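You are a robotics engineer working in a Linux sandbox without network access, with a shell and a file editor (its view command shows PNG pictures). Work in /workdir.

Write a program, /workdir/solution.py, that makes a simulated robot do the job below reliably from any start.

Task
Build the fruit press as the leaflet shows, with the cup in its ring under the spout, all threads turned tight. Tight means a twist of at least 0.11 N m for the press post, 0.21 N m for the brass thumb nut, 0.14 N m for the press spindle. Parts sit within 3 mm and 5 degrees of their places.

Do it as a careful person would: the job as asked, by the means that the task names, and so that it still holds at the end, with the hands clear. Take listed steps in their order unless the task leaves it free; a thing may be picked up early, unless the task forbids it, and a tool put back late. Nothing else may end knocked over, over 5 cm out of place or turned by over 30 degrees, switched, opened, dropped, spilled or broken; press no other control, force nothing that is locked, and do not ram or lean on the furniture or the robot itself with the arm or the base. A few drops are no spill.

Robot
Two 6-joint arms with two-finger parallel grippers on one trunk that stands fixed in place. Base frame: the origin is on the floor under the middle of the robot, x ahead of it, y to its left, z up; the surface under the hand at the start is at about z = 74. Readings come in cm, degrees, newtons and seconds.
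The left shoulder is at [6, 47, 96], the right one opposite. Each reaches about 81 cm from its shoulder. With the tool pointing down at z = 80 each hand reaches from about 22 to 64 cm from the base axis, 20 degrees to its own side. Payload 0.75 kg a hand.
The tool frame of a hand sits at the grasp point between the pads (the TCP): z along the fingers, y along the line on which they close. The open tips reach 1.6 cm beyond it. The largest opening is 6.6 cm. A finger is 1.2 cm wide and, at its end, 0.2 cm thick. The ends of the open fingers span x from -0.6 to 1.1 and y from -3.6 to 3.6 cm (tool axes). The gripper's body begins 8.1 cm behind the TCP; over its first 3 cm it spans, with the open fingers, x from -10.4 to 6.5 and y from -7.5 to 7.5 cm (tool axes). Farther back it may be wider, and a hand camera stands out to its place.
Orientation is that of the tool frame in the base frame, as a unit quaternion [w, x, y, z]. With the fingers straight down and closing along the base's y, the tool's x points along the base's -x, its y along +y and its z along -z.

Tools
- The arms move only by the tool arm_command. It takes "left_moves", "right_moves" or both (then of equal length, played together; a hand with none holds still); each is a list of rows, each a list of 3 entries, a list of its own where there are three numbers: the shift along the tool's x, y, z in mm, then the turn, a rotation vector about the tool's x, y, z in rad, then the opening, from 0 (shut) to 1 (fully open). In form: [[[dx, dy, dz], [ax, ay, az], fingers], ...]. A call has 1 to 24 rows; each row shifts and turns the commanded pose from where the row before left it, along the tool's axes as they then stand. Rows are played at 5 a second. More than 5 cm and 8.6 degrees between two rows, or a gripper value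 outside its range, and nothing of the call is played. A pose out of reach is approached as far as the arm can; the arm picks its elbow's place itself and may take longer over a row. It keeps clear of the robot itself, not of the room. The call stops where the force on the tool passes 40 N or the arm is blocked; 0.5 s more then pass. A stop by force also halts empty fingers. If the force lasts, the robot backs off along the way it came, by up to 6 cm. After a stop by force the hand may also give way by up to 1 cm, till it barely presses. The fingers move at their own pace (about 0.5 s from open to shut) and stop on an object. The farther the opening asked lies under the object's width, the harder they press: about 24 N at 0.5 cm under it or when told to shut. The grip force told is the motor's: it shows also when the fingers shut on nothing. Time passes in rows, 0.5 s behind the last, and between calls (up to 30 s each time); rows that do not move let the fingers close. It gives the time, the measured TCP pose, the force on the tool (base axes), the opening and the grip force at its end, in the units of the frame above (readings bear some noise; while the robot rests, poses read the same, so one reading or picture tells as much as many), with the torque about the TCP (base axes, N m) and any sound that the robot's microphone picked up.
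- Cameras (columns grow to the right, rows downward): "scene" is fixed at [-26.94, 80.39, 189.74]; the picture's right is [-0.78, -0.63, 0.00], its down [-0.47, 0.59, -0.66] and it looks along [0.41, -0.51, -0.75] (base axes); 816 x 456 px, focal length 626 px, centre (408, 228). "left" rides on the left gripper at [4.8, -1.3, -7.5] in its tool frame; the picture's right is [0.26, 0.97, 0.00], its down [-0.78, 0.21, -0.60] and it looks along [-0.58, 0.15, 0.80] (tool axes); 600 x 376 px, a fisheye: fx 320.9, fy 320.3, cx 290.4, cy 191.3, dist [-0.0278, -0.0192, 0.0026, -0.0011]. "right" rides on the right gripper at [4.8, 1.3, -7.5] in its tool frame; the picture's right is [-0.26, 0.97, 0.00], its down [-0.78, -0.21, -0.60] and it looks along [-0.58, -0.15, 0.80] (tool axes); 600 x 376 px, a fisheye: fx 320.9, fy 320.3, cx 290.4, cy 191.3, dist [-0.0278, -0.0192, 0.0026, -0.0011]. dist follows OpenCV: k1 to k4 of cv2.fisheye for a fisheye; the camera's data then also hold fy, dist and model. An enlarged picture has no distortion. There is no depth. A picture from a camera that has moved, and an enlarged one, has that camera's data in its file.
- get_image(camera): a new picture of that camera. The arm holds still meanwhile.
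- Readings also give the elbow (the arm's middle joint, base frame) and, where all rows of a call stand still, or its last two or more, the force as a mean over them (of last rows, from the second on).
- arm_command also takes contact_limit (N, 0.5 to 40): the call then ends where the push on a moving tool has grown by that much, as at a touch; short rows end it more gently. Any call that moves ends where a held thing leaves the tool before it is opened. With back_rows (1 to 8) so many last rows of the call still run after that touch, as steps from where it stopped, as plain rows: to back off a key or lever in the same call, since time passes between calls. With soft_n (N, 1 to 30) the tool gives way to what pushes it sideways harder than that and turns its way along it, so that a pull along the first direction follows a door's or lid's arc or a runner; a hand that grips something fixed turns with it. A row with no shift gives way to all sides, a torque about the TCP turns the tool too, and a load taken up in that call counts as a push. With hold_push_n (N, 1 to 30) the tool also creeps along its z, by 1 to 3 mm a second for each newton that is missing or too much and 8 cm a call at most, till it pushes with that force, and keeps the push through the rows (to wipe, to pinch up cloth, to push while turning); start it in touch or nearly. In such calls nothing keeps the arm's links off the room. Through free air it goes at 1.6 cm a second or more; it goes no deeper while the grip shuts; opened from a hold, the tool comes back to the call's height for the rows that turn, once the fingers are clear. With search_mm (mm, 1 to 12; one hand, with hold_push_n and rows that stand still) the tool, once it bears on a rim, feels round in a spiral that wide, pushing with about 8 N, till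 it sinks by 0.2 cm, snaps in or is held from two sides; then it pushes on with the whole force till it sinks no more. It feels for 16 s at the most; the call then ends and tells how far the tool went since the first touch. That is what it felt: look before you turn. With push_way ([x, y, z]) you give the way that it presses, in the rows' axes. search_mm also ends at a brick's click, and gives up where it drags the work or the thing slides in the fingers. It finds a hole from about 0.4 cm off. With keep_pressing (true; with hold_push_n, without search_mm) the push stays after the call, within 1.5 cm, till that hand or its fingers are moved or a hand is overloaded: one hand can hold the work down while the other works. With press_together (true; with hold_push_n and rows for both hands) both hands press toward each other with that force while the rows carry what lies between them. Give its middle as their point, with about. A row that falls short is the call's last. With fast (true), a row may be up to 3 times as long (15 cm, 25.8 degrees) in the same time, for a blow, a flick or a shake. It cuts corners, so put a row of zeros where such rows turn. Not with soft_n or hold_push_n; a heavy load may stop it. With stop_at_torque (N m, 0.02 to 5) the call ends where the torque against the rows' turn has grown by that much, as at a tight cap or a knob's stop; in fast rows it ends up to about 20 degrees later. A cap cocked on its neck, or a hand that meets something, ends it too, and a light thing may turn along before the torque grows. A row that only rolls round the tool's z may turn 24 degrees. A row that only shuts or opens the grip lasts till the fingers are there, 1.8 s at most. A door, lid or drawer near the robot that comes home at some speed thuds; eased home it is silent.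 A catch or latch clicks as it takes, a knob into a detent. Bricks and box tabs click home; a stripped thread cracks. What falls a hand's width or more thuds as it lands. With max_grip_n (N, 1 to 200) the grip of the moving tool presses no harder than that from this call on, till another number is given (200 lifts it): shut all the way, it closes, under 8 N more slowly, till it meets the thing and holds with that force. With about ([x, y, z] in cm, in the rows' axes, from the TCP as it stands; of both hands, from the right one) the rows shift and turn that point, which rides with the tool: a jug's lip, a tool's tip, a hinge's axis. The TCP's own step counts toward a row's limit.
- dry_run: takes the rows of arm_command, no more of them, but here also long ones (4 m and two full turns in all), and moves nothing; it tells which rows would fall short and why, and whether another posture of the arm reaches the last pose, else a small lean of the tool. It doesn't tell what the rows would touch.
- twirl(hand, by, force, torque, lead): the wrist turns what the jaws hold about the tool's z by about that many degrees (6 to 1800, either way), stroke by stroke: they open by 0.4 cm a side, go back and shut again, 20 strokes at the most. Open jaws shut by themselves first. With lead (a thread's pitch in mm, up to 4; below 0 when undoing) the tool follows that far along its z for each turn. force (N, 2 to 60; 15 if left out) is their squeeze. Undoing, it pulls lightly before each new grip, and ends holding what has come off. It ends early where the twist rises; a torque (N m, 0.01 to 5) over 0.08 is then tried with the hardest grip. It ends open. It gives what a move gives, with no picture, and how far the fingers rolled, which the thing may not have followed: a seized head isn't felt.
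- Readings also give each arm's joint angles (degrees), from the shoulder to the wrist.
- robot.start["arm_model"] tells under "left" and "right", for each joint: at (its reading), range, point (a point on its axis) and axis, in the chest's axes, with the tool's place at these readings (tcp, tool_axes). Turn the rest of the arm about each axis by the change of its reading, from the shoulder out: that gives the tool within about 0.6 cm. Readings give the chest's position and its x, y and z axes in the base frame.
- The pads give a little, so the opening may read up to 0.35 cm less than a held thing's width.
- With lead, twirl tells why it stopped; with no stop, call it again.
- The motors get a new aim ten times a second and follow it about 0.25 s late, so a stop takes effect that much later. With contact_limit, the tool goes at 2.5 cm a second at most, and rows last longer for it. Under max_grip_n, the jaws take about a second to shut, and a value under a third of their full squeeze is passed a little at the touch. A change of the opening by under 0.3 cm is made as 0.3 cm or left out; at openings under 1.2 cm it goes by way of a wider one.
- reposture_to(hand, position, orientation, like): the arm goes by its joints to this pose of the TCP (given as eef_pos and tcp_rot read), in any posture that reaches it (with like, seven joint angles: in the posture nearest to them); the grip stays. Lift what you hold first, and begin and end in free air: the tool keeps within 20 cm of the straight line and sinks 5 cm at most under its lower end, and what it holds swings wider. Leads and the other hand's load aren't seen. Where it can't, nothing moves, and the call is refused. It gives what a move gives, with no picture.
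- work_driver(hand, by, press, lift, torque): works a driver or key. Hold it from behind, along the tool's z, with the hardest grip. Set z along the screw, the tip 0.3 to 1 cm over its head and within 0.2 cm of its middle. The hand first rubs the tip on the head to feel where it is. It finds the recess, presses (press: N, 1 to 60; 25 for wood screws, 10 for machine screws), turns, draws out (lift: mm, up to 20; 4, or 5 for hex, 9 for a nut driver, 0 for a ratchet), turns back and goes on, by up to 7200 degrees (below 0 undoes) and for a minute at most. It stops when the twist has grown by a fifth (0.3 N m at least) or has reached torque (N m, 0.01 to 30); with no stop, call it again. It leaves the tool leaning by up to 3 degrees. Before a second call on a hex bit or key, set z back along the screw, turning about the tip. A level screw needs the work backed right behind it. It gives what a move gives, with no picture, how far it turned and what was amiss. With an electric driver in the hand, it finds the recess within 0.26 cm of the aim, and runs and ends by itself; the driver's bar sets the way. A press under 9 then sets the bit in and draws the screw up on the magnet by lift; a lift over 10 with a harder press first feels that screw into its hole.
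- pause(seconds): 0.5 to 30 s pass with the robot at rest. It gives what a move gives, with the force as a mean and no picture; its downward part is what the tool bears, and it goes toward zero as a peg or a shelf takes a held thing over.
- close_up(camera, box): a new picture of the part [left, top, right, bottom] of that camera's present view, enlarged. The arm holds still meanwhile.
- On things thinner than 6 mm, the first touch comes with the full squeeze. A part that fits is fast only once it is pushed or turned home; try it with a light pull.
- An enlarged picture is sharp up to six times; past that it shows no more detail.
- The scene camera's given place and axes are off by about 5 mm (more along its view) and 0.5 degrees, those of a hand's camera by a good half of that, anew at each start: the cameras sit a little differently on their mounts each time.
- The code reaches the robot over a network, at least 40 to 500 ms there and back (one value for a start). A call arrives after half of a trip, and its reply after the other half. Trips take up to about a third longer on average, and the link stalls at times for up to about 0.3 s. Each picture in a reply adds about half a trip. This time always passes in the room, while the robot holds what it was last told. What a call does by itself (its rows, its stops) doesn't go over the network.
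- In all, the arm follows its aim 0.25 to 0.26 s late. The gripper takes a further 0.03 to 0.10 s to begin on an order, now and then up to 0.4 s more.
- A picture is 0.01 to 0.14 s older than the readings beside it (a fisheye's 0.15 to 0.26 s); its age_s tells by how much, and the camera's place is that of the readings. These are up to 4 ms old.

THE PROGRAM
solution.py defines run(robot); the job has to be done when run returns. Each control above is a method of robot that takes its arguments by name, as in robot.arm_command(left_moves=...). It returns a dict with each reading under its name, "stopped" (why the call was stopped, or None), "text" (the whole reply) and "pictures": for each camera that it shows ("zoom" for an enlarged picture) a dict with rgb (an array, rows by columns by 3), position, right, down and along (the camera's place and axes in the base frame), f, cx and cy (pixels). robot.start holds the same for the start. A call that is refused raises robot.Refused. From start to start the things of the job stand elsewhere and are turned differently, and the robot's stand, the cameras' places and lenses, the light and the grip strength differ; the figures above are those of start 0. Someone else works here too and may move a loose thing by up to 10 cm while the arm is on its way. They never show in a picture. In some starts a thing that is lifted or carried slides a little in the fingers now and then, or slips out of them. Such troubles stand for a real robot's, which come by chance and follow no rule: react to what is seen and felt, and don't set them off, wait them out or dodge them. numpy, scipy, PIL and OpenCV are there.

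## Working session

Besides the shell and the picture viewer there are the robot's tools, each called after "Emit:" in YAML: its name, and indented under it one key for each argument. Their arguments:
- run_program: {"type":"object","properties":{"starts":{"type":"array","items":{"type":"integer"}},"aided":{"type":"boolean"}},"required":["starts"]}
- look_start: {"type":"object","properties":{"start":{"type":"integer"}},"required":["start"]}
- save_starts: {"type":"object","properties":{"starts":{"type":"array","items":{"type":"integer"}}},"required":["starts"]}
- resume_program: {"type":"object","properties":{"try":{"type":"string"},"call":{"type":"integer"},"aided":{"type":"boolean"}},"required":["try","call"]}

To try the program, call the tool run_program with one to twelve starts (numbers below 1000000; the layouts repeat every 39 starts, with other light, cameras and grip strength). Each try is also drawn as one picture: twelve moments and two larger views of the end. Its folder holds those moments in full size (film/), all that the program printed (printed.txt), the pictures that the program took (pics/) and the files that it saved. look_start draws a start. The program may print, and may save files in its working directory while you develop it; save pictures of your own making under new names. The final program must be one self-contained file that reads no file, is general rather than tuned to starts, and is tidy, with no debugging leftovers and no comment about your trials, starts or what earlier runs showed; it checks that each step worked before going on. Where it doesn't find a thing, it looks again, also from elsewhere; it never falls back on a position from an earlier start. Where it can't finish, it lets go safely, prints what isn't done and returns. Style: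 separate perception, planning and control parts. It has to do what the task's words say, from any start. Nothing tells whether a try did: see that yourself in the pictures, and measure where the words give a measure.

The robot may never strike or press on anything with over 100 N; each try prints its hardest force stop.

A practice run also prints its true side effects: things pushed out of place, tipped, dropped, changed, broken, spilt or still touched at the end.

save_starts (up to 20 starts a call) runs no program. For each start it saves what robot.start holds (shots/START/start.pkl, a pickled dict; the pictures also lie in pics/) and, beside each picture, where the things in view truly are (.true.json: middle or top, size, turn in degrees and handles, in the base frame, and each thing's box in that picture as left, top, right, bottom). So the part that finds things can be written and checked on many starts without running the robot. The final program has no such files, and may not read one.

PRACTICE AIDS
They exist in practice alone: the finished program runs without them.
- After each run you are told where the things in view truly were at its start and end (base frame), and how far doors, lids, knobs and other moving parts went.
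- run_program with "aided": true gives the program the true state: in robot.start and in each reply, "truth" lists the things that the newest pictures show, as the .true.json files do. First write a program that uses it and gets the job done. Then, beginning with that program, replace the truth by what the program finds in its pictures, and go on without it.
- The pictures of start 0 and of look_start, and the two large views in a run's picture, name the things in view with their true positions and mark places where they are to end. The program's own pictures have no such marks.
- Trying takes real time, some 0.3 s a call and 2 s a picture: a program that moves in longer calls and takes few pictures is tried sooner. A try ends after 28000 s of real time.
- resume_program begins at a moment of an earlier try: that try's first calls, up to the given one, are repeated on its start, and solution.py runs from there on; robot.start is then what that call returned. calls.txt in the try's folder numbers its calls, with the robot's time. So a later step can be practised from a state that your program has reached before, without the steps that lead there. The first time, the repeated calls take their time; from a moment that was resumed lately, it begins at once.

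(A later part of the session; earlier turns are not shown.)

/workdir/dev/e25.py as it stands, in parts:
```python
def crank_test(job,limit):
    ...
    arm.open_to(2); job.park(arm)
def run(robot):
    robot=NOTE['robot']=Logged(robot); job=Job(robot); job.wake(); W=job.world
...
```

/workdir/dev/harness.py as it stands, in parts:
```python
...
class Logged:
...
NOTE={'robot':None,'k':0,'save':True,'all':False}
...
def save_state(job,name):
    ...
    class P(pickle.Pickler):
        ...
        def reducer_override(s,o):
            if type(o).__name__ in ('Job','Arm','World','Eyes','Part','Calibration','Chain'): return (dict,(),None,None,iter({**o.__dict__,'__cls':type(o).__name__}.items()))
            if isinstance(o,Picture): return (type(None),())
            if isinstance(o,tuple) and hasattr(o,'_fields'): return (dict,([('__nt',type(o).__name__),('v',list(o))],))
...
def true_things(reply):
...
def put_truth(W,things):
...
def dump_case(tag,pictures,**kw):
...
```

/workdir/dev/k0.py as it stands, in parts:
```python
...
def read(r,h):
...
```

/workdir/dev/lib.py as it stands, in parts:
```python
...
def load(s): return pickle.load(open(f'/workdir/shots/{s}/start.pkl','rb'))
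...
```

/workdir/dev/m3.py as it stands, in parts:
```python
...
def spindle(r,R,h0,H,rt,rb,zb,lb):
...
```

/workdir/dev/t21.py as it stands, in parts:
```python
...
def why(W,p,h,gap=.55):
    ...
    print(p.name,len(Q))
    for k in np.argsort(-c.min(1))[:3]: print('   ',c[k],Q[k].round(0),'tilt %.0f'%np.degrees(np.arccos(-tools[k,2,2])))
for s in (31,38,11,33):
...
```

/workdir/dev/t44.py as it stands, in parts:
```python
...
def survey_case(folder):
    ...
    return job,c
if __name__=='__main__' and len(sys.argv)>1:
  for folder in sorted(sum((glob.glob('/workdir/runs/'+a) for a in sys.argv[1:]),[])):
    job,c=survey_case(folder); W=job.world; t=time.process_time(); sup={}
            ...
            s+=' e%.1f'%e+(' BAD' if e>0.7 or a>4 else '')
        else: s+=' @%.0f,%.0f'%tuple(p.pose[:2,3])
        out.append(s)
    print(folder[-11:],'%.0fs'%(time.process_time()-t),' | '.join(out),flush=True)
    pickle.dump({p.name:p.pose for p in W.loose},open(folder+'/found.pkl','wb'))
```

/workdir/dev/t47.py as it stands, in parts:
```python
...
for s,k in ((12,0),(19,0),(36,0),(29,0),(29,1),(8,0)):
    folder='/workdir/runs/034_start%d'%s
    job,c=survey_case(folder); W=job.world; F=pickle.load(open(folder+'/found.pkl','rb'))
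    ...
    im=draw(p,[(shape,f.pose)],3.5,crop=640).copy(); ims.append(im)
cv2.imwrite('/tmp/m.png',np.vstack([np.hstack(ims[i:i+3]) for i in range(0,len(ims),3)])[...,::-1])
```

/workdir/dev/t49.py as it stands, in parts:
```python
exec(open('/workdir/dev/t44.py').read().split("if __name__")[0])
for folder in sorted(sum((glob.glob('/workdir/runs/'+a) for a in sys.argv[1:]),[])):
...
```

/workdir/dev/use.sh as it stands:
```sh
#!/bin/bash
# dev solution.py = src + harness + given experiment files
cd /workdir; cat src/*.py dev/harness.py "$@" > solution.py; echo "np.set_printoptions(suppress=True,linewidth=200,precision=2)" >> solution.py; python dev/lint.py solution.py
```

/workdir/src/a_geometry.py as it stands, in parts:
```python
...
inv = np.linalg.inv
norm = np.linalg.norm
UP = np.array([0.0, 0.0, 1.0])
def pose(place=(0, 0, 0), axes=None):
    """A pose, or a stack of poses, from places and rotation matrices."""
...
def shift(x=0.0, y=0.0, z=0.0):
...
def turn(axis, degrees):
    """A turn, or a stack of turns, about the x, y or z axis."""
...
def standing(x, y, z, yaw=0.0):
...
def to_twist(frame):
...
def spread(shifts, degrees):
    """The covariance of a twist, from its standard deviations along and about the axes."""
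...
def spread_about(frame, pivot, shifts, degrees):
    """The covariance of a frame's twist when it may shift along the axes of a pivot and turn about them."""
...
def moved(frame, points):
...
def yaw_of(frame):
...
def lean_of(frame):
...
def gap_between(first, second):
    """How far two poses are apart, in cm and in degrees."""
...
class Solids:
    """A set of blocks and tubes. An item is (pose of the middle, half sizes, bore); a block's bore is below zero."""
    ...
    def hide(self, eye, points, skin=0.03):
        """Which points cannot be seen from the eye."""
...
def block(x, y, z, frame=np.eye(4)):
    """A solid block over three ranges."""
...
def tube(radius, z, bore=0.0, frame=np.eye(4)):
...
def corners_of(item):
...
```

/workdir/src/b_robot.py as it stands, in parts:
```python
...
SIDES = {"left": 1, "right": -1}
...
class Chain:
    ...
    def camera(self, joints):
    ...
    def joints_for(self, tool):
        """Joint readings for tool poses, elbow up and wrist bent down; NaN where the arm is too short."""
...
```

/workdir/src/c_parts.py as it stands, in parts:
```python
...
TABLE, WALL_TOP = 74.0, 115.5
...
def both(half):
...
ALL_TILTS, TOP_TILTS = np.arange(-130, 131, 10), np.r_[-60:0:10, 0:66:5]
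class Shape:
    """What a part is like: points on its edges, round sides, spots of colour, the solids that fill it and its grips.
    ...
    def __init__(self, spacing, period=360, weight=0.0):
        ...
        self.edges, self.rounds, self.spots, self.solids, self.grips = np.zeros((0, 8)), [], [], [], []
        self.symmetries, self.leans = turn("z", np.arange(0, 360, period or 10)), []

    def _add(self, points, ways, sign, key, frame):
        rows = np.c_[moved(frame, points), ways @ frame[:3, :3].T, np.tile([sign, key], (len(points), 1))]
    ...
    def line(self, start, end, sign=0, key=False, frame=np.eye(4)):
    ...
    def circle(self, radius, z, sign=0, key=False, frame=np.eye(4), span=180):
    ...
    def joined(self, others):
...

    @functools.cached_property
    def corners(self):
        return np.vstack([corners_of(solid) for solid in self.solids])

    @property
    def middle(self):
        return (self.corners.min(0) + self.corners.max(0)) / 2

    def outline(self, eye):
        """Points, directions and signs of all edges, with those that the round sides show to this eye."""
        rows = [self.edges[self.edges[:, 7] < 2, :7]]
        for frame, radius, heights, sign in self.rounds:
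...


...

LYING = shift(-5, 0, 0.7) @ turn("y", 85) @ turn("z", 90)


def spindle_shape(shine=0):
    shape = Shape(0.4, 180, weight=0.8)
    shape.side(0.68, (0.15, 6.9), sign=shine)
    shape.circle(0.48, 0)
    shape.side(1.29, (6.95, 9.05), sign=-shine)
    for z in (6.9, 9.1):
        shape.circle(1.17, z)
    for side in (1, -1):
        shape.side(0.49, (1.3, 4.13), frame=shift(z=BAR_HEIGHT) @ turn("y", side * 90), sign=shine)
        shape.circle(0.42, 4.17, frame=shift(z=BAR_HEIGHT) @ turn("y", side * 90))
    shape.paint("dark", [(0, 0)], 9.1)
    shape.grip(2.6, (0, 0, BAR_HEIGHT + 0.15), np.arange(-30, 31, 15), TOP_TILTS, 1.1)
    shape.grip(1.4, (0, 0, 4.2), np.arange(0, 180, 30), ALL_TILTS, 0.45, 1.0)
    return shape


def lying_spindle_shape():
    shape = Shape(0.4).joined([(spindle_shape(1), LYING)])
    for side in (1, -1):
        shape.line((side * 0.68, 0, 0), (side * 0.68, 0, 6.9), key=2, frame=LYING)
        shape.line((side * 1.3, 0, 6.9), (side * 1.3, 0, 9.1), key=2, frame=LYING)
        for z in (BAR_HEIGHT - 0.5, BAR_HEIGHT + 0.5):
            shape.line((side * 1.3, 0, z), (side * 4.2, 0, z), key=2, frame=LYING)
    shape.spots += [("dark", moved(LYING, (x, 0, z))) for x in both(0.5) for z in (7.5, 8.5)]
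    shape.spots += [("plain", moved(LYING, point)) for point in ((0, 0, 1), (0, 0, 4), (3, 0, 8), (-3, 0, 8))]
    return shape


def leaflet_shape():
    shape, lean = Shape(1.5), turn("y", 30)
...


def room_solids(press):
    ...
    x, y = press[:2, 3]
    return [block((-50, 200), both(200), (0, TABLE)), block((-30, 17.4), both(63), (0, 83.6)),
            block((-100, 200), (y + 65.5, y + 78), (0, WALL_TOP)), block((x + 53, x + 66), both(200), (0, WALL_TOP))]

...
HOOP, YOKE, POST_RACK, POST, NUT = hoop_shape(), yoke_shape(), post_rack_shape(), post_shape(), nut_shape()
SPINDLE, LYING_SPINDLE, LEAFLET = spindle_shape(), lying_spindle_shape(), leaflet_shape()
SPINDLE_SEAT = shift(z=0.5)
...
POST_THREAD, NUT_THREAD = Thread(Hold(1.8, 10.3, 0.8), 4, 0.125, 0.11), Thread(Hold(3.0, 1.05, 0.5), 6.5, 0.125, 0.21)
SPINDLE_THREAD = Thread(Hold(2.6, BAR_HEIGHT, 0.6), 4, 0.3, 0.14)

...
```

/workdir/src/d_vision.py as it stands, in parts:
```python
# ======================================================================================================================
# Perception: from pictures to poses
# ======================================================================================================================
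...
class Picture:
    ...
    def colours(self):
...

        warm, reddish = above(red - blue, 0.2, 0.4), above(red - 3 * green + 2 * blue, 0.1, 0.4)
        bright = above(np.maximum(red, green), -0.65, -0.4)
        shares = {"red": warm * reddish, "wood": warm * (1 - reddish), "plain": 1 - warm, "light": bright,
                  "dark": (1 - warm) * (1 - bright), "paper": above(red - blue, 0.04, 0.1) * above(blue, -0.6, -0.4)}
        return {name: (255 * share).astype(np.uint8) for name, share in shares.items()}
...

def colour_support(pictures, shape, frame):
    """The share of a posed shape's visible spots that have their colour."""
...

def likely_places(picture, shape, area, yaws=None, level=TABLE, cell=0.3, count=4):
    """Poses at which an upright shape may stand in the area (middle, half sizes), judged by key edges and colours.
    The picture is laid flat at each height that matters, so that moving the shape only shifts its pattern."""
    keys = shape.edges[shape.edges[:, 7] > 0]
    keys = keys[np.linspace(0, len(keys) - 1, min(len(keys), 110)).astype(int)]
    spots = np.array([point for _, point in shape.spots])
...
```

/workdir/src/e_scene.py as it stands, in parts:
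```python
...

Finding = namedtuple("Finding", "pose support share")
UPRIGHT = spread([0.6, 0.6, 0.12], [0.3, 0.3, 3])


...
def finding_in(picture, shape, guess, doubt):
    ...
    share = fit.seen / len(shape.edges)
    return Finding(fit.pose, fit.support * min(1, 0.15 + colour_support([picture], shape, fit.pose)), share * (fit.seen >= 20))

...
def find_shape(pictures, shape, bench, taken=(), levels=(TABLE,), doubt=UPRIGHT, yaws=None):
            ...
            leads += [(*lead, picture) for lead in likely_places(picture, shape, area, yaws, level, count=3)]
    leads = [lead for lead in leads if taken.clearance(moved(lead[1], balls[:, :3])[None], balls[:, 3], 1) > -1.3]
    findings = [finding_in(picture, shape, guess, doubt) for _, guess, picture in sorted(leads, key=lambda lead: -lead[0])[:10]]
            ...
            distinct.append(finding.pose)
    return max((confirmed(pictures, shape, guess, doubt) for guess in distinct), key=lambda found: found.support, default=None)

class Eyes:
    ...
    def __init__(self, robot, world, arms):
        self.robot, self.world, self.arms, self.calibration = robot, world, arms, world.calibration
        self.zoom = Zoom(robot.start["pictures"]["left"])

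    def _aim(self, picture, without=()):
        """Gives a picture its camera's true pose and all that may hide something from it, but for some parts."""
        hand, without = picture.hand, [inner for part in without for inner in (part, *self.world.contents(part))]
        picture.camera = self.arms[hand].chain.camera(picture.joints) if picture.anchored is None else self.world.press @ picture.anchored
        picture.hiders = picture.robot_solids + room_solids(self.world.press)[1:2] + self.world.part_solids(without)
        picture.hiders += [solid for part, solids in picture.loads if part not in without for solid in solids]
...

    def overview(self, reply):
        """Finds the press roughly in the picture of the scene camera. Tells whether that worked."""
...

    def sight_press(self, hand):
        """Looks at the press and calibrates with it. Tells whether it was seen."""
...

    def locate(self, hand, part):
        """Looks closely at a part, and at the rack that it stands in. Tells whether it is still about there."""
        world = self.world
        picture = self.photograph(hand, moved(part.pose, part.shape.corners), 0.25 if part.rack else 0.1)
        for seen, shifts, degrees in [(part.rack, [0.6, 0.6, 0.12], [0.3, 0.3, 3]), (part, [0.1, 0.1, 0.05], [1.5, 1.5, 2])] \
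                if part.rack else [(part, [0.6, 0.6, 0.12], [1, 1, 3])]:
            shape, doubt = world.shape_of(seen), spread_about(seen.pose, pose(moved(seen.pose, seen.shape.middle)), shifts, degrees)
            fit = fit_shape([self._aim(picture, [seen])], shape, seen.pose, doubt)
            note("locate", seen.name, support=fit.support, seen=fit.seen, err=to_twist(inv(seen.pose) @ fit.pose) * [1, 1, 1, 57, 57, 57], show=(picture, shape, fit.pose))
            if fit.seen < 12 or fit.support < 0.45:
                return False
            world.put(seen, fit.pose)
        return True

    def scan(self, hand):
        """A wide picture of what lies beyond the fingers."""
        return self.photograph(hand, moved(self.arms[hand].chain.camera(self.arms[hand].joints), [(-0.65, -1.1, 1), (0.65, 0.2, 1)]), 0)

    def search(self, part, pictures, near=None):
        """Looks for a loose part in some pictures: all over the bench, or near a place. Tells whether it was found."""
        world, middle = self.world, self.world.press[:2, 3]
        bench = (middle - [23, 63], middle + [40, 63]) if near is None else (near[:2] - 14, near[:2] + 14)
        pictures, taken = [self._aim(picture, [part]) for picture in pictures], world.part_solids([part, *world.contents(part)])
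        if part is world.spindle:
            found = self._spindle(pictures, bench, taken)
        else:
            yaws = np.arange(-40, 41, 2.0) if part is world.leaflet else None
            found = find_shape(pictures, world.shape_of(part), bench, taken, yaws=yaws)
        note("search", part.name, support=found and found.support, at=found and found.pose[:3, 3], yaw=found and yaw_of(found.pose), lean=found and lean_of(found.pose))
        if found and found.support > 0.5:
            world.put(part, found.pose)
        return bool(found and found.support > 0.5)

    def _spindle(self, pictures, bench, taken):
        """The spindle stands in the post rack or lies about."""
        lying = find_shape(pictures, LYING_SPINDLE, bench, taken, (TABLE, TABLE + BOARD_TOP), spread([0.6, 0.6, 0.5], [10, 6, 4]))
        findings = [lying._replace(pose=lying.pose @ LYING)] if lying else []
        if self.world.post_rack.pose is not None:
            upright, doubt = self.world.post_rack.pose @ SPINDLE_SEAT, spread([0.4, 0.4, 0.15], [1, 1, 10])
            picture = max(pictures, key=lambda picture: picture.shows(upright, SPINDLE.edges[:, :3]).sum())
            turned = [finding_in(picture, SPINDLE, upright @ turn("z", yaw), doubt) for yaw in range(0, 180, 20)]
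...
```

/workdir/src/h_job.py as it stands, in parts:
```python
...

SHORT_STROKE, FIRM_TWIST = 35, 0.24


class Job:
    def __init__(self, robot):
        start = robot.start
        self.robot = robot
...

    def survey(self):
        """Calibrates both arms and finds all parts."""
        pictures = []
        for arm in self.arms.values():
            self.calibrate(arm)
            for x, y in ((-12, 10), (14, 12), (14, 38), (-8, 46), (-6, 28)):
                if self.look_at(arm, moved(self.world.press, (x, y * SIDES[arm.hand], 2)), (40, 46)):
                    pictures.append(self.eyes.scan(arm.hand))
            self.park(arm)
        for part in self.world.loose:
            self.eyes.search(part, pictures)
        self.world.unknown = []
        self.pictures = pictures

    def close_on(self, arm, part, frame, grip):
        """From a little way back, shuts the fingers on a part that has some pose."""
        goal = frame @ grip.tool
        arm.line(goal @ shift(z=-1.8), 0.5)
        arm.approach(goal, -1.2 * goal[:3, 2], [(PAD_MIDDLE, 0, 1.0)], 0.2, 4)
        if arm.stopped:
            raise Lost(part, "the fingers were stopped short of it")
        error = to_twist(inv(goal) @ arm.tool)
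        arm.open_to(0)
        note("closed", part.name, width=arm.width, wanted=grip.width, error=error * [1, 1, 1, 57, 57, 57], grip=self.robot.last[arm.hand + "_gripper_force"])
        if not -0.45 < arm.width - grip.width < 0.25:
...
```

```bash
cd /workdir; export OMP_NUM_THREADS=1 OPENBLAS_NUM_THREADS=1; python - <<'E'
p='src/d_vision.py'; s=open(p).read()
s=s.replace("above(red - 3 * green + 2 * blue, 0.1, 0.4)","above(red - 3 * green + 2 * blue, -0.2, 0.1)")
a=s.index('def colour_support'); b=s.index('def likely_places')
s=s[:a]+'''def colour_support(picture, shape, frame):
    """The share of a posed shape's visible spots that have their colour, for the colour that does worst."""
    points, shares = np.array([point for _, point in shape.spots]), {}
    pixels = picture.pixels(moved(inv(picture.camera) @ frame, points)).round().astype(int)
    for (colour, _), (x, y), shown in zip(shape.spots, pixels, picture.shows(frame, points)):
        if shown:
            shares.setdefault(colour, []).append(picture.colours[colour][y, x] / 255)
    return min(map(np.mean, shares.values()), default=0.0)


'''+s[b:]
s=s.replace('''    keys = shape.edges[shape.edges[:, 7] > 0]
    keys = keys[np.linspace(0, len(keys) - 1, min(len(keys), 110)).astype(int)]''','''    keys = shape.keys[np.linspace(0, len(shape.keys) - 1, min(len(shape.keys), 110)).astype(int)]''')
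open(p,'w').write(s)
p='src/c_parts.py'; s=open(p).read()
s=s.replace("rows = [self.edges[self.edges[:, 7] < 2, :7]]","rows = [self.edges[:, :7]]")
s=s.replace('''    @property
    def middle(self):''','''    @functools.cached_property
    def keys(self):
        """Points and directions of the key edges; where none are named, of the level ones that show from above."""
        if self.edges[:, 7].any():
            return self.edges[self.edges[:, 7] > 0]
        points, ways, _ = self.outline(300 * UP)
        return np.c_[points, ways][(np.abs(ways[:, 2]) < 0.4) & ~Solids(self.solids).hide(300 * UP, points)]

    @property
    def middle(self):''')
a=s.index('def lying_spindle_shape'); b=s.index('def leaflet_shape')
s=s[:a]+'''def lying_spindle_shape():
    shape = spindle_shape(shine=1)
    shape.spots = [("dark", np.array([x, 0, z])) for x in both(0.6) for z in (7.5, 8.5)]
    shape.spots += [("metal", np.array([0, 0, z])) for z in (1, 2.5, 4, 5.5)]
    shape.spots += [("metal", np.array([side * x, 0, BAR_HEIGHT])) for side in (1, -1) for x in (2.4, 3.4)]
    return Shape(0.4).joined([(shape, LYING)])


'''+s[b:]
open(p,'w').write(s)
p='src/d_vision.py'; s=open(p).read()
s=s.replace('''"dark": (1 - warm) * (1 - bright), "paper"''','''"metal": (1 - warm) * above(cv2.dilate(green, np.ones((3, 3))), -0.45, -0.05),
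                  "dark": (1 - warm) * (1 - bright), "paper"''')
open(p,'w').write(s)
p='src/e_scene.py'; s=open(p).read()
s=s.replace("min(1, 0.15 + colour_support([picture], shape, fit.pose))","min(1, 0.2 + colour_support(picture, shape, fit.pose))")
s=s.replace("    leads = [lead for lead in leads if taken.clearance(","    leads = [lead for lead in leads if (bench[0] < lead[1][:2, 3]).all() and (lead[1][:2, 3] < bench[1]).all()\n             and taken.clearance(")
open(p,'w').write(s)
E
cat > dev/t50.py <<'E'
exec(open('/workdir/dev/t44.py').read().split("if __name__")[0])
for folder in sorted(sum((glob.glob('/workdir/runs/'+a) for a in sys.argv[1:]),[])):
    job,c=survey_case(folder); W=job.world; sup={}; out=[]; T=World(job.calibration); put_truth(T,c['truth'])
    def note(*w,**k):
        if w[0]=='search': sup[w[1]]=(k['support'] or 0,k['at'])
    first={}
    for p in W.loose: job.eyes.search(p,c['pictures']); first[p.name]=sup[p.name]
    pickle.dump({p.name:p.pose for p in W.loose},open(folder+'/found.pkl','wb'))
    for p,q in zip(W.loose,T.loose):
        keep=p.pose; s,at=first[p.name]; o='%s %.2f'%(p.name[:6],s)
        if at is not None: o+=' e%.1f'%norm(at-q.pose[:3,3]) if q.pose is not None else ' @%.0f,%.0f'%tuple(at[:2])
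        if p.name in ('hoop','ram','yoke','cup','spindle') and at is not None:
            ghost=Part('ghost',Shape(1)); ghost.shape.solids=[tube(7,(-3,12))]; ghost.pose=pose(at if keep is None else moved(keep,p.shape.middle)*[1,1,0]+[0,0,74]); W.parts.append(ghost)
            job.eyes.search(p,c['pictures']); W.parts.pop(); W.put(p,keep); o+=' (%.2f)'%sup[p.name][0]
        out.append(o)
    print(folder[-7:],' | '.join(out),flush=True)
E
(python dev/t50.py 034_start{0,3,7,8,11,12} > /tmp/a.txt 2>&1 &  python dev/t50.py 034_start{16,19,25,29,36,38} > /tmp/b.txt 2>&1; wait); cat /tmp/a.txt /tmp/b.txt
```

```text
_start0 stave  0.70 e0.2 | post r 0.83 e0.2 | hoop 0.61 e0.2 (0.62) | ram 0.68 e0.2 (0.12) | yoke 0.75 e0.2 (0.06) | cup 0.58 e0.2 (0.39) | leafle 0.89 @65,-10 | spindl 0.53 @50,-1 (0.24)
start11 stave  0.69 e0.4 | post r 0.72 e0.1 | hoop 0.53 e0.2 (0.56) | ram 0.65 e0.5 (0.20) | yoke 0.68 e0.2 (0.05) | cup 0.61 e0.5 (0.28) | leafle 0.00 @82,-23 | spindl 0.49 @49,-40 (0.24)
start12 stave  0.73 e1.1 | post r 0.81 e0.6 | hoop 0.69 e0.5 (0.59) | ram 0.73 e1.1 (0.13) | yoke 0.72 e0.5 (0.06) | cup 0.54 e1.2 (0.27) | leafle 0.89 @64,-17 | spindl 0.54 @47,-40 (0.24)
_start3 stave  0.77 e0.5 | post r 0.73 e0.6 | hoop 0.57 e0.6 (0.47) | ram 0.77 e0.4 (0.13) | yoke 0.72 e0.5 (0.08) | cup 0.51 e0.8 (0.30) | leafle 0.62 @66,-10 | spindl 0.45 @45,-49 (0.29)
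_start7 stave  0.77 e0.3 | post r 0.74 e0.3 | hoop 0.52 e0.4 (0.47) | ram 0.71 e0.4 (0.15) | yoke 0.70 e0.2 (0.07) | cup 0.72 e0.3 (0.22) | leafle 0.90 @63,-26 | spindl 0.48 @29,0 (0.21)
_start8 stave  0.71 e0.4 | post r 0.77 e0.4 | hoop 0.48 e0.4 (0.45) | ram 0.74 e0.6 (0.15) | yoke 0.74 e0.3 (0.04) | cup 0.66 e0.5 (0.25) | leafle 0.55 @76,-19 | spindl 0.51 @45,-50 (0.22)
start16 stave  0.72 e0.8 | post r 0.71 e0.6 | hoop 0.54 e0.7 (0.41) | ram 0.70 e0.9 (0.16) | yoke 0.70 e0.7 (0.05) | cup 0.55 e0.7 (0.27) | leafle 0.89 @73,-16 | spindl 0.66 @48,-24 (0.24)
start19 stave  0.77 e0.2 | post r 0.77 e0.5 | hoop 0.67 e0.5 (0.64) | ram 0.77 e0.3 (0.13) | yoke 0.74 e0.7 (0.07) | cup 0.88 e0.6 (0.35) | leafle 0.90 @75,-23 | spindl 0.56 @69,-48 (0.28)
start25 stave  0.77 e0.2 | post r 0.81 e0.3 | hoop 0.67 e0.4 (0.53) | ram 0.73 e0.4 (0.30) | yoke 0.83 e0.2 (0.05) | cup 0.68 e0.4 (0.33) | leafle 0.51 @73,4 | spindl 0.51 @25,6 (0.25)
start29 stave  0.73 e0.2 | post r 0.79 e0.5 | hoop 0.63 e0.6 (0.54) | ram 0.69 e0.5 (0.18) | yoke 0.75 e0.6 (0.07) | cup 0.55 e0.3 (0.41) | leafle 0.70 @71,-15 | spindl 0.48 @20,2 (0.22)
start36 stave  0.71 e0.2 | post r 0.73 e0.2 | hoop 0.73 e0.3 (0.65) | ram 0.72 e0.2 (0.16) | yoke 0.74 e0.3 (0.06) | cup 0.56 e0.2 (0.24) | leafle 0.70 @65,-24 | spindl 0.50 @32,-42 (0.13)
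start38 stave  0.77 e0.4 | post r 0.75 e0.3 | hoop 0.67 e0.3 (0.64) | ram 0.73 e0.4 (0.10) | yoke 0.82 e0.3 (0.08) | cup 0.57 e0.4 (0.30) | leafle 0.78 @82,-6 | spindl 0.50 @43,-37 (0.19)
```

```bash
cd /workdir; export OMP_NUM_THREADS=1 OPENBLAS_NUM_THREADS=1; python - <<'E'
p='src/c_parts.py'; s=open(p).read()
a=s.index('LYING = shift('); b=s.index('def leaflet_shape')
s=s[:a]+'''def spindle_shape(shine=0):
    """With shine, the metal is taken to be brighter than the shade that surrounds it on the bench."""
    shape = Shape(0.4, 180, weight=0.8)
    shape.side(0.68, (0.15, 6.9), sign=shine)
    shape.circle(0.48, 0)
    shape.side(1.29, (6.95, 9.05), sign=-shine)
    for z in (6.9, 9.1):
        shape.circle(1.17, z)
    for side in (1, -1):
        shape.side(0.49, (1.3, 4.13), frame=shift(z=BAR_HEIGHT) @ turn("y", side * 90), sign=shine)
        shape.circle(0.42, 4.17, frame=shift(z=BAR_HEIGHT) @ turn("y", side * 90))
    for z in (7.5, 8.5):
        shape.paint("dark", [(x, 0) for x in both(0.6)], z)
    if shine:
        shape.paint("metal", [(x, 0) for x in (*both(2.4), *both(3.4))], BAR_HEIGHT)
        shape.spots += [("metal", z * UP) for z in (1, 2.5, 4, 5.5)]
        return shape
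    shape.grip(2.6, (0, 0, BAR_HEIGHT + 0.15), np.arange(-30, 31, 15), TOP_TILTS, 1.1)
    for z, cost in ((5.4, 0.7), (4.0, 1.2)):
        shape.grip(1.4, (0, 0, z), np.arange(0, 180, 15), ALL_TILTS, 0.45, cost)
    shape.lying, shape.rests = spindle_shape(shine=1), [shift(-5, 0, 0.65) @ turn("y", 85) @ turn("z", 90)]
    return shape


'''+s[b:]
s=s.replace("SPINDLE, LYING_SPINDLE, LEAFLET = spindle_shape(), lying_spindle_shape(), leaflet_shape()","SPINDLE, LEAFLET = spindle_shape(), leaflet_shape()")
s=s.replace('''period or 10)), []
''','''period or 10)), []
        self.lying, self.rests = self, []
''')
s=s.replace("Thread(Hold(2.6, BAR_HEIGHT, 0.6), 4, 0.3, 0.14)","Thread(Hold(2.6, BAR_HEIGHT, 0.6), 10, 0.3, 0.14)")
open(p,'w').write(s)

p='src/e_scene.py'; s=open(p).read()
s=s.replace("UPRIGHT = spread([0.6, 0.6, 0.12], [0.3, 0.3, 3])","UPRIGHT, LYING, FOUND = spread([0.6, 0.6, 0.12], [0.3, 0.3, 3]), spread([0.6, 0.6, 0.5], [10, 6, 4]), 0.42")
s=s.replace('''        hand, without = picture.hand, [inner for part in without for inner in (part, *self.world.contents(part))]
        picture.camera = self.arms[hand].chain.camera(picture.joints) if picture.anchored is None else self.world.press @ picture.anchored
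''','''        without = [inner for part in without for inner in (part, *self.world.contents(part))]
        if picture.anchored is None:
            picture.camera = self.arms[picture.hand].chain.camera(picture.joints)
        else:
            picture.camera = self.world.press @ picture.anchored
''')
a=s.index('    def overview('); b=s.index('    def sight_press(')
s=s[:a]+'''    def _from_scene(self, data):
        """A picture of the scene camera, with the arms covered up."""
        picture = Picture(data)
        for solid in (solid for arm in self.arms.values() for solid in arm.solids):
            picture.cover(moved(inv(picture.camera), corners_of(solid)), 1)
        picture.hand, picture.robot_solids, picture.loads = "scene", [], []
        return picture

    def overview(self, reply):
        """Finds the press roughly in the picture of the scene camera. Tells whether that worked."""
        self.scene = self._from_scene(reply["pictures"]["scene"])
        found = find_shape([self.scene], BASE, np.array([(25, -25), (72, 35)]), doubt=spread([1, 1, 0.3], [0.4, 0.4, 3]),
                           yaws=np.arange(-20, 21, 4.0))
        if found.support > 0.5:
            self.calibration.expect(found.pose[:2, 3], 2.0)
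            self.press_in_scene = found.pose
        return found.support > 0.5

    def overlook(self, place, within):
        """An enlarged piece of the scene camera's view that shows the bench round a place."""
        points = corners_of(block(both(within), both(within), (0, within), standing(*place[:2], TABLE)))
        pixels = self.scene.pixels(moved(inv(self.scene.stated), points)).clip(0, self.scene.size).astype(int)
        box = [*pixels.min(0).tolist(), *pixels.max(0).tolist()]
        picture = self._from_scene(self.robot.close_up(camera="scene", box=box)["pictures"]["zoom"])
        picture.anchored = inv(self.press_in_scene) @ picture.stated
        return picture

'''+s[b:]
a=s.index('    def locate(')
s=s[:a]+'''    def locate(self, hand, part):
        """Looks closely at a part, and at the rack that it stands in. Tells whether it is still about there."""
        world = self.world
        picture = self.photograph(hand, moved(part.pose, part.shape.corners), 0.25 if part.rack else 0.1)
        if part.rack:
            stages = [(part.rack, world.shape_of(part.rack), [0.6, 0.6, 0.12], [0.3, 0.3, 3]),
                      (part, part.shape, [0.1, 0.1, 0.05], [1.5, 1.5, 2])]
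        elif lean_of(part.pose) < 20:
            stages = [(part, part.shape, [0.6, 0.6, 0.12], [1, 1, 3])]
        else:
            stages = [(part, part.shape.lying, 0.5, 7)]
            dump_case("lying", [self._aim(picture, [part])], guess=part.pose, tool=self.arms[hand].tool, press=world.press)
        for seen, shape, shifts, degrees in stages:
            doubt = spread_about(seen.pose, pose(moved(seen.pose, seen.shape.middle)), shifts, degrees)
            fit = fit_shape([self._aim(picture, [seen])], shape, seen.pose, doubt)
            note("locate", seen.name, support=fit.support, seen=fit.seen, err=to_twist(inv(seen.pose) @ fit.pose) * [1, 1, 1, 57, 57, 57], show=(picture, shape, fit.pose))
            if fit.seen < 12 or fit.support < 0.4:
                return False
            world.put(seen, fit.pose)
        return True

    def scan(self, hand):
        """A wide picture of what lies beyond the fingers."""
        return self.photograph(hand, moved(self.arms[hand].chain.camera(self.arms[hand].joints), [(-0.65, -1.1, 1), (0.65, 0.2, 1)]), 0)

    def search(self, part, pictures, near=None):
        """Looks for a loose part in some pictures: all over the bench, or near a place. Tells whether it was found."""
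        world, middle = self.world, self.world.press[:2, 3]
        bench = (middle - [25, 63], middle + [40, 63]) if near is None else (near[:2] - 14, near[:2] + 14)
        pictures, taken = [self._aim(picture, [part]) for picture in pictures], world.part_solids([part, *world.contents(part)])
        if part is world.spindle:
            findings = [self._racked_spindle(pictures)]
        else:
            yaws = np.arange(-40, 41, 2.0) if part is world.leaflet else None
            findings = [find_shape(pictures, world.shape_of(part), bench, taken, yaws=yaws)]
        for rest in part.shape.rests:
            laid = Shape(part.shape.spacing).joined([(part.shape.lying, rest)])
            found = find_shape(pictures, laid, bench, taken, (TABLE, TABLE + BOARD_TOP), LYING)
            findings.append(found._replace(pose=found.pose @ rest))
        found = max(findings, key=lambda found: found.support)
        note("search", part.name, support=found.support, at=found.pose[:3, 3], yaw=yaw_of(found.pose), lean=lean_of(found.pose))
        if found.support > FOUND:
            world.put(part, found.pose)
        return found.support > FOUND

    def _racked_spindle(self, pictures):
        if self.world.post_rack.pose is None:
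            return NOTHING
        upright, doubt = self.world.post_rack.pose @ SPINDLE_SEAT, spread([0.4, 0.4, 0.15], [1, 1, 10])
        picture = max(pictures, key=lambda picture: picture.shows(upright, SPINDLE.edges[:, :3]).sum())
        turned = [finding_in(picture, SPINDLE, upright @ turn("z", yaw), doubt) for yaw in range(0, 180, 20)]
        return confirmed(pictures, SPINDLE, max(turned, key=lambda found: found.support).pose, doubt)


'''
s=s.replace("key=lambda found: found.support, default=None)","key=lambda found: found.support, default=NOTHING)")
s=s.replace('''"pose support share")
''','''"pose support share")
NOTHING = Finding(np.eye(4), 0.0, 0.0)
''')
s=s.replace('''        self.zoom = Zoom(robot.start["pictures"]["left"])
''','''        self.zoom = Zoom(robot.start["pictures"]["left"])
        self.scene = self.press_in_scene = None
''')
open(p,'w').write(s)

p='src/h_job.py'; s=open(p).read()
a=s.index('    def survey('); b=s.index('    def close_on(')
s=s[:a]+'''    def survey(self):
        """Calibrates both arms and finds all parts; for those that do not show at once, it looks from other places."""
        world, pictures = self.world, []
        for arm in self.arms.values():
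            self.calibrate(arm)
            self.park(arm)
        for spots, overlooked in SURVEYS:
            for arm in self.arms.values():
                for x, y in spots:
                    if self.look_at(arm, moved(world.press, (x, y * SIDES[arm.hand], 2)), (40, 46)):
                        pictures.append(self.eyes.scan(arm.hand))
                self.park(arm)
            pictures += [self.eyes.overlook(moved(world.press, (x, y, 0)), 20) for x, y in overlooked]
            missing = [part for part in world.loose if part.pose is None and not self.eyes.search(part, pictures)]
            self.pictures = pictures
            if not set(missing) - {world.leaflet}:
                world.unknown = []
                return
        raise Stuck(f"the {missing[0].name} is not found")

'''+s[b:]
s=s.replace('''SHORT_STROKE, FIRM_TWIST = 35, 0.24
''','''SHORT_STROKE, FIRM_TWIST = 35, 0.24

# Rounds of the first look: where, from the press, each hand's camera looks on its own side, and where the scene's.
SURVEYS = [(((-12, 10), (14, 12), (14, 38), (-8, 46), (-6, 28)), ((28, -25),)),
           (((-14, 22), (4, 18), (22, 26), (6, 52), (-14, 56)), ((0, -42), (0, -10), (0, 22), (0, 50), (28, 10)))]
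''')
open(p,'w').write(s)
p='dev/harness.py'; s=open(p).read()
s=s.replace("if isinstance(o,Picture): return (type(None),())","if isinstance(o,Picture) and o is not job.eyes.scene: return (type(None),())\n            if isinstance(o,Picture): return (dict,(),None,None,iter({'__cls':'Picture',**{k:getattr(o,k) for k in ('stated','focal','centre','size')}}.items()))")
open(p,'w').write(s)
E
cat > dev/e27.py <<'E'
import traceback
exec(open('/workdir/dev/e25.py').read().split('def run(')[0])
def twist_test(job,part,target):
    W=job.world; thread=target.thread; home=W.press@part.seat
    sweep=max(s for s in [plan_sweep(a.chain,W.obstacles([part]),[home],thread.hold) for a in job.arms.values()] if s); arm=job.arms[sweep.hand]
    other=job.other(arm)
    if Space(arm.chain,other.solids).clearance(arm.chain.joints_for(sweep.tools(home,sweep.bearings))).min()<3: job.park(other)
    span=min(45,np.ptp(sweep.bearings)); B=sweep.bearings[len(sweep.bearings)//2]+span/2-np.arange(0,span+1,3); T=sweep.tools(home,B); arm.opening=opening_for(thread.hold.width,SWEEP_GAP)
    job.go(arm,arm.chain.joints_for(T[0]@shift(z=-2))); arm.line(T[0],0.4)
    for shut in (0,1):
        if shut: arm.open_to(0)
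        out=[]
        for t in T[1:]: arm.trace(t[None],0.7,free=False); out.append((arm.torque[2],arm.width,(arm.chain.joints_for(t)-arm.joints)[5]))
        out=np.array(out); note('twist',part.name,shut,tilt=sweep.tilt,grip=job.robot.last[arm.hand+'_gripper_force'],T=out[:,0],w=out[:,1],lag=out[:,2])
        arm.open_to(opening_for(thread.hold.width,SWEEP_GAP)); arm.trace(T[::-1],1.0)
    for limit in (0.25,0.3,0.35,0.4,0.45):
        arm.open_to(0); ok=arm.trace(T[1:13],0.7,free=False,stop_at_torque=limit); note('peak',part.name,limit,stopped=not ok,T=arm.torque[2])
        arm.open_to(opening_for(thread.hold.width,SWEEP_GAP))
        if not ok: arm.get_in_step()
        arm.trace(T[gap_between(T,arm.tool)[1].argmin()::-1],1.0)
        if ok: break
    job.let_go(arm,part)
def preview(job):
    W=job.world; part=W.spindle
    _,hand,part,(variant,grip)=plan=plan_pick(W,[part],SPINDLE_TARGET); arm=job.arms[hand]; arm.opening=opening_for(grip.width,TAKING_GAP)
    note('preview',hand,cost=plan.cost)
    job.go(arm,arm.chain.joints_for(part.pose@variant@grip.tool@shift(z=-5))); job.eyes.locate(hand,part); job.park(arm)
def run(robot):
    robot=NOTE['robot']=Logged(robot); job=Job(robot); job.wake(); W=job.world
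    def step(name,f):
        if any(a.load for a in job.arms.values()): return
        t=robot.t
        try: f(); print(name,'ok %d'%(robot.t-t),end='; '); save_state(job,name); return True
        except Exception as e:
            print('\nFAIL',name,robot.n,repr(e) if isinstance(e,Stuck) else traceback.format_exc()[-700:]); save_state(job,'stuck'+name)
            try:
                for a in job.arms.values():
                    if not a.in_step: a.get_in_step()
                    if not a.load and not a.opening: a.open_to(min(6.6,a.width+1)); a.withdraw(5,0.4)
            except Exception as e: print(repr(e))
    def threaded(parts,t,test=False):
        p=job.fit_part([p for p in parts if p.rack is W.post_rack],t); job.screw_home(p,t)
        if test: twist_test(job,p,t)
    ok=step('survey',job.survey); dump_case('survey',job.pictures,values=job.calibration.values,truth=true_things(robot.start))
    if not ok: return
    if lean_of(W.spindle.pose)>20: step('preview',lambda:preview(job))
    step('ram',lambda:job.fit_part([W.ram],RAM_TARGET))
    if all([step(h+'post',lambda:threaded(W.posts,post_target(h),h=='left')) for h in SIDES]) and step('yoke',lambda:job.fit_part([W.yoke],YOKE_TARGET)):
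        for h in SIDES: step(h+'nut',lambda:threaded(W.nuts,nut_target(h),True))
        if step('spindle',lambda:job.fit_part([W.spindle],SPINDLE_TARGET)): step('crank',lambda:crank_test(job,35 if abs(W.press[0,3]-46)<1 else 14))
    step('cup',lambda:job.fit_part([W.cup],CUP_TARGET))
    for a in job.arms.values(): step('park',lambda:job.park(a))
E
dev/use.sh dev/elog.py dev/e27.py
cat > dev/t51.py <<'E'
exec(open('/workdir/dev/t44.py').read().split("if __name__")[0])
for folder in sorted(sum((glob.glob('/workdir/runs/'+a) for a in sys.argv[1:]),[])):
    job,c=survey_case(folder); W=job.world; F=pickle.load(open(folder+'/found.pkl','rb')); W.unknown=[]
    for p in W.loose: W.put(p,F[p.name])
    t=time.process_time(); job.eyes.search(W.spindle,c['pictures']); t1=time.process_time()
    for p,h in zip(W.posts,SIDES): W.build_in(p,shift(0,SIDES[h]*STUD_SPAN,LUG_TOP))
    for p,h in zip(W.nuts,SIDES): W.build_in(p,shift(0,SIDES[h]*STUD_SPAN,19.72))
    for p,b in zip(W.staves,sum(SLOT_BEARINGS,())): W.build_in(p,stave_target(b).seats[0])
    for p,T in ((W.hoop,HOOP_TARGET),(W.ram,RAM_TARGET),(W.yoke,YOKE_TARGET)): W.build_in(p,T.seats[0])
    try:
        pk=plan_pick(W,[W.spindle],SPINDLE_TARGET); g=pk.grip[1]; tool=W.spindle.pose@pk.grip[0]@g.tool
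        print(folder[-7:],'%.1f %.1fs'%(t1-t,time.process_time()-t1),moved(W.spindle.pose,[(0,0,0),(0,0,8),(4,0,8),(-4,0,8)])[:,2]-74,pk.hand,'cost %.1f'%pk.cost,g.width,moved(g.tool,(.3,0,1)),'in part %.0f'%(180-lean_of(g.tool)),'tilt %.0f'%(180-lean_of(tool)))
    except Stuck as e: print(folder[-7:],e)
E
(python dev/t51.py 034_start{0,3,7,8,11,12} > /tmp/a.txt 2>&1 &  python dev/t51.py 034_start{16,19,25,29,36,38} > /tmp/b.txt 2>&1; wait); cat /tmp/a.txt /tmp/b.txt
```

```text
undefined crank_test in lambda 2324
_start0 no grip brings the spindle to its place
start11 5.8 0.4s [1.36 3.16 2.81 3.51] right cost 2.2 1.4 [0.   0.14 5.45] in part 70 tilt 9
start12 no grip brings the spindle to its place
_start3 5.7 0.6s [-0.35  1.06  0.16  1.97] right cost 4.1 1.4 [ 0.04 -0.14  5.43] in part 80 tilt 2
_start7 5.8 0.6s [1.47 1.26 1.04 1.49] left cost 2.6 1.4 [-0.   -0.15  5.4 ] in part 90 tilt 3
_start8 no grip brings the spindle to its place
start16 6.5 0.5s [0.4  8.4  8.35 8.44] right cost 1.2 2.6 [0.43 0.   7.97] in part 60 tilt 61
start19 6.4 0.5s [0.17 1.09 0.24 1.95] right cost 3.5 1.4 [ 0.04 -0.14  5.43] in part 80 tilt 4
start25 6.0 0.6s [1.22 0.97 0.65 1.28] left cost 2.8 1.4 [0.   0.15 5.43] in part 80 tilt 13
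start29 no grip brings the spindle to its place
start36 no grip brings the spindle to its place
start38 5.6 0.4s [1.31 1.34 1.32 1.36] right cost 3.8 1.4 [-0.   -0.15  5.4 ] in part 90 tilt 0
```

```bash
cd /workdir; export OMP_NUM_THREADS=1 OPENBLAS_NUM_THREADS=1; cat > dev/t52.py <<'E'
exec(open('/workdir/dev/t44.py').read().split("if __name__")[0])
ims=[]
for s in (0,3,7,8,11,12,16,19,25,29,36,38):
    folder='/workdir/runs/034_start%d'%s
    job,c=survey_case(folder); W=job.world; p=job.eyes._aim(c['pictures'][5])
    S=20; u,v=np.meshgrid(-np.arange(400)/S+2,-np.arange(300)/S-13)
    at=p.pixels(moved(inv(p.camera)@W.press,np.stack([v,u,0*u],-1).reshape(-1,3))).reshape(300,400,2).astype(np.float32)
    im=cv2.remap(p.rgb,at,None,cv2.INTER_CUBIC)
    for j in range(0,15): cv2.line(im,(0,j*S),(12 if j!=7 else 400,j*S),(255,255,0))
    cv2.putText(im,str(s),(20,20),0,.6,(0,0,255),2); ims.append(im)
cv2.imwrite('/tmp/m.png',np.vstack([np.hstack(ims[i:i+4]) for i in range(0,len(ims),4)])[...,::-1])
E
python dev/t52.py
```

```text
(no output)
```

View /tmp/m.png

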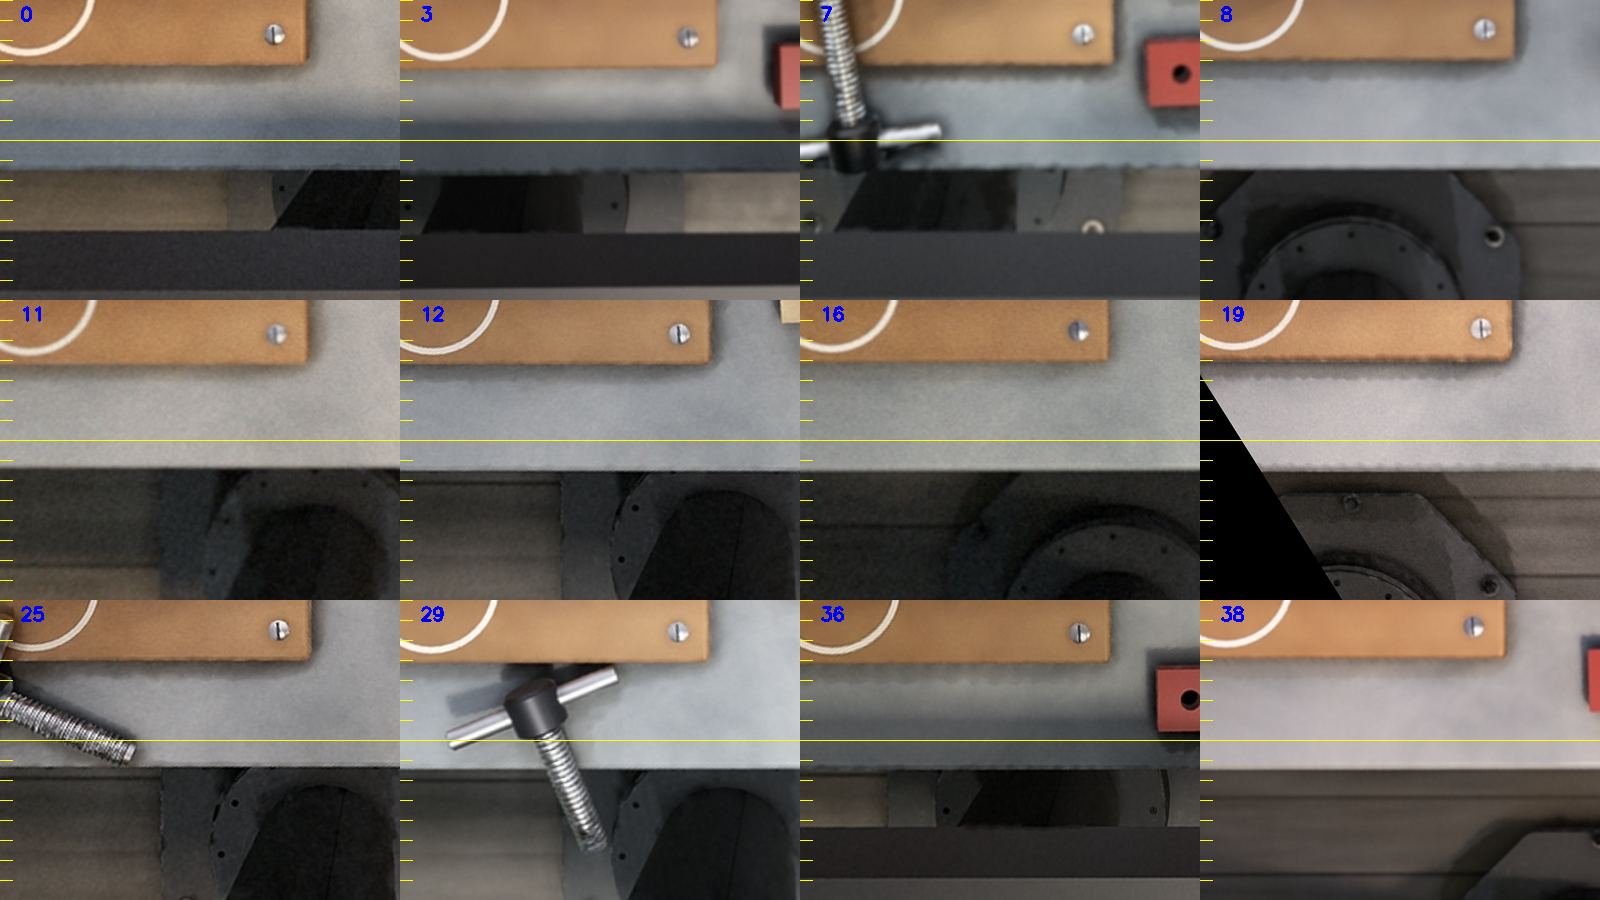

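```bash
cd /workdir; export OMP_NUM_THREADS=1 OPENBLAS_NUM_THREADS=1; python - <<'E'
p='src/c_parts.py'; s=open(p).read()
s=s.replace("return [block((-50, 200), both(200), (0, TABLE)),","return [block((x - 21.6, 200), both(200), (0, TABLE)),")
open(p,'w').write(s)
E
cat > dev/e28.py <<'E'
def run(robot):
    robot=NOTE['robot']=Logged(robot); job=Job(robot); job.wake(); W=job.world
    try: job.survey()
    except Stuck as e: print('STUCK',e)
    dump_case('survey',job.pictures,values=job.calibration.values,truth=true_things(robot.start)); save_state(job,'survey')
    print(len(job.pictures),'t',robot.t)
    part=W.spindle
    if part.pose is None: return
    at=moved(part.pose,(0,0,5)); pics=[]
    for arm in sorted(job.arms.values(),key=lambda a:norm(a.chain.stand[:3,3]-at)):
        eyes=[]
        for d in ((24,),(17,20),(17,20)):
            if len(pics)<4 and job.look_at(arm,at,d,eyes):
                p=job.eyes.photograph(arm.hand,moved(part.pose,SPINDLE.corners),0.1,[part]); pics.append(p); eyes.append(p.camera[:3,3])
        job.park(arm)
    dump_case('close',pics,guess=part.pose,press=W.press)
E
dev/use.sh dev/e28.py
```

```text
undefined tr in stroke 2083
```

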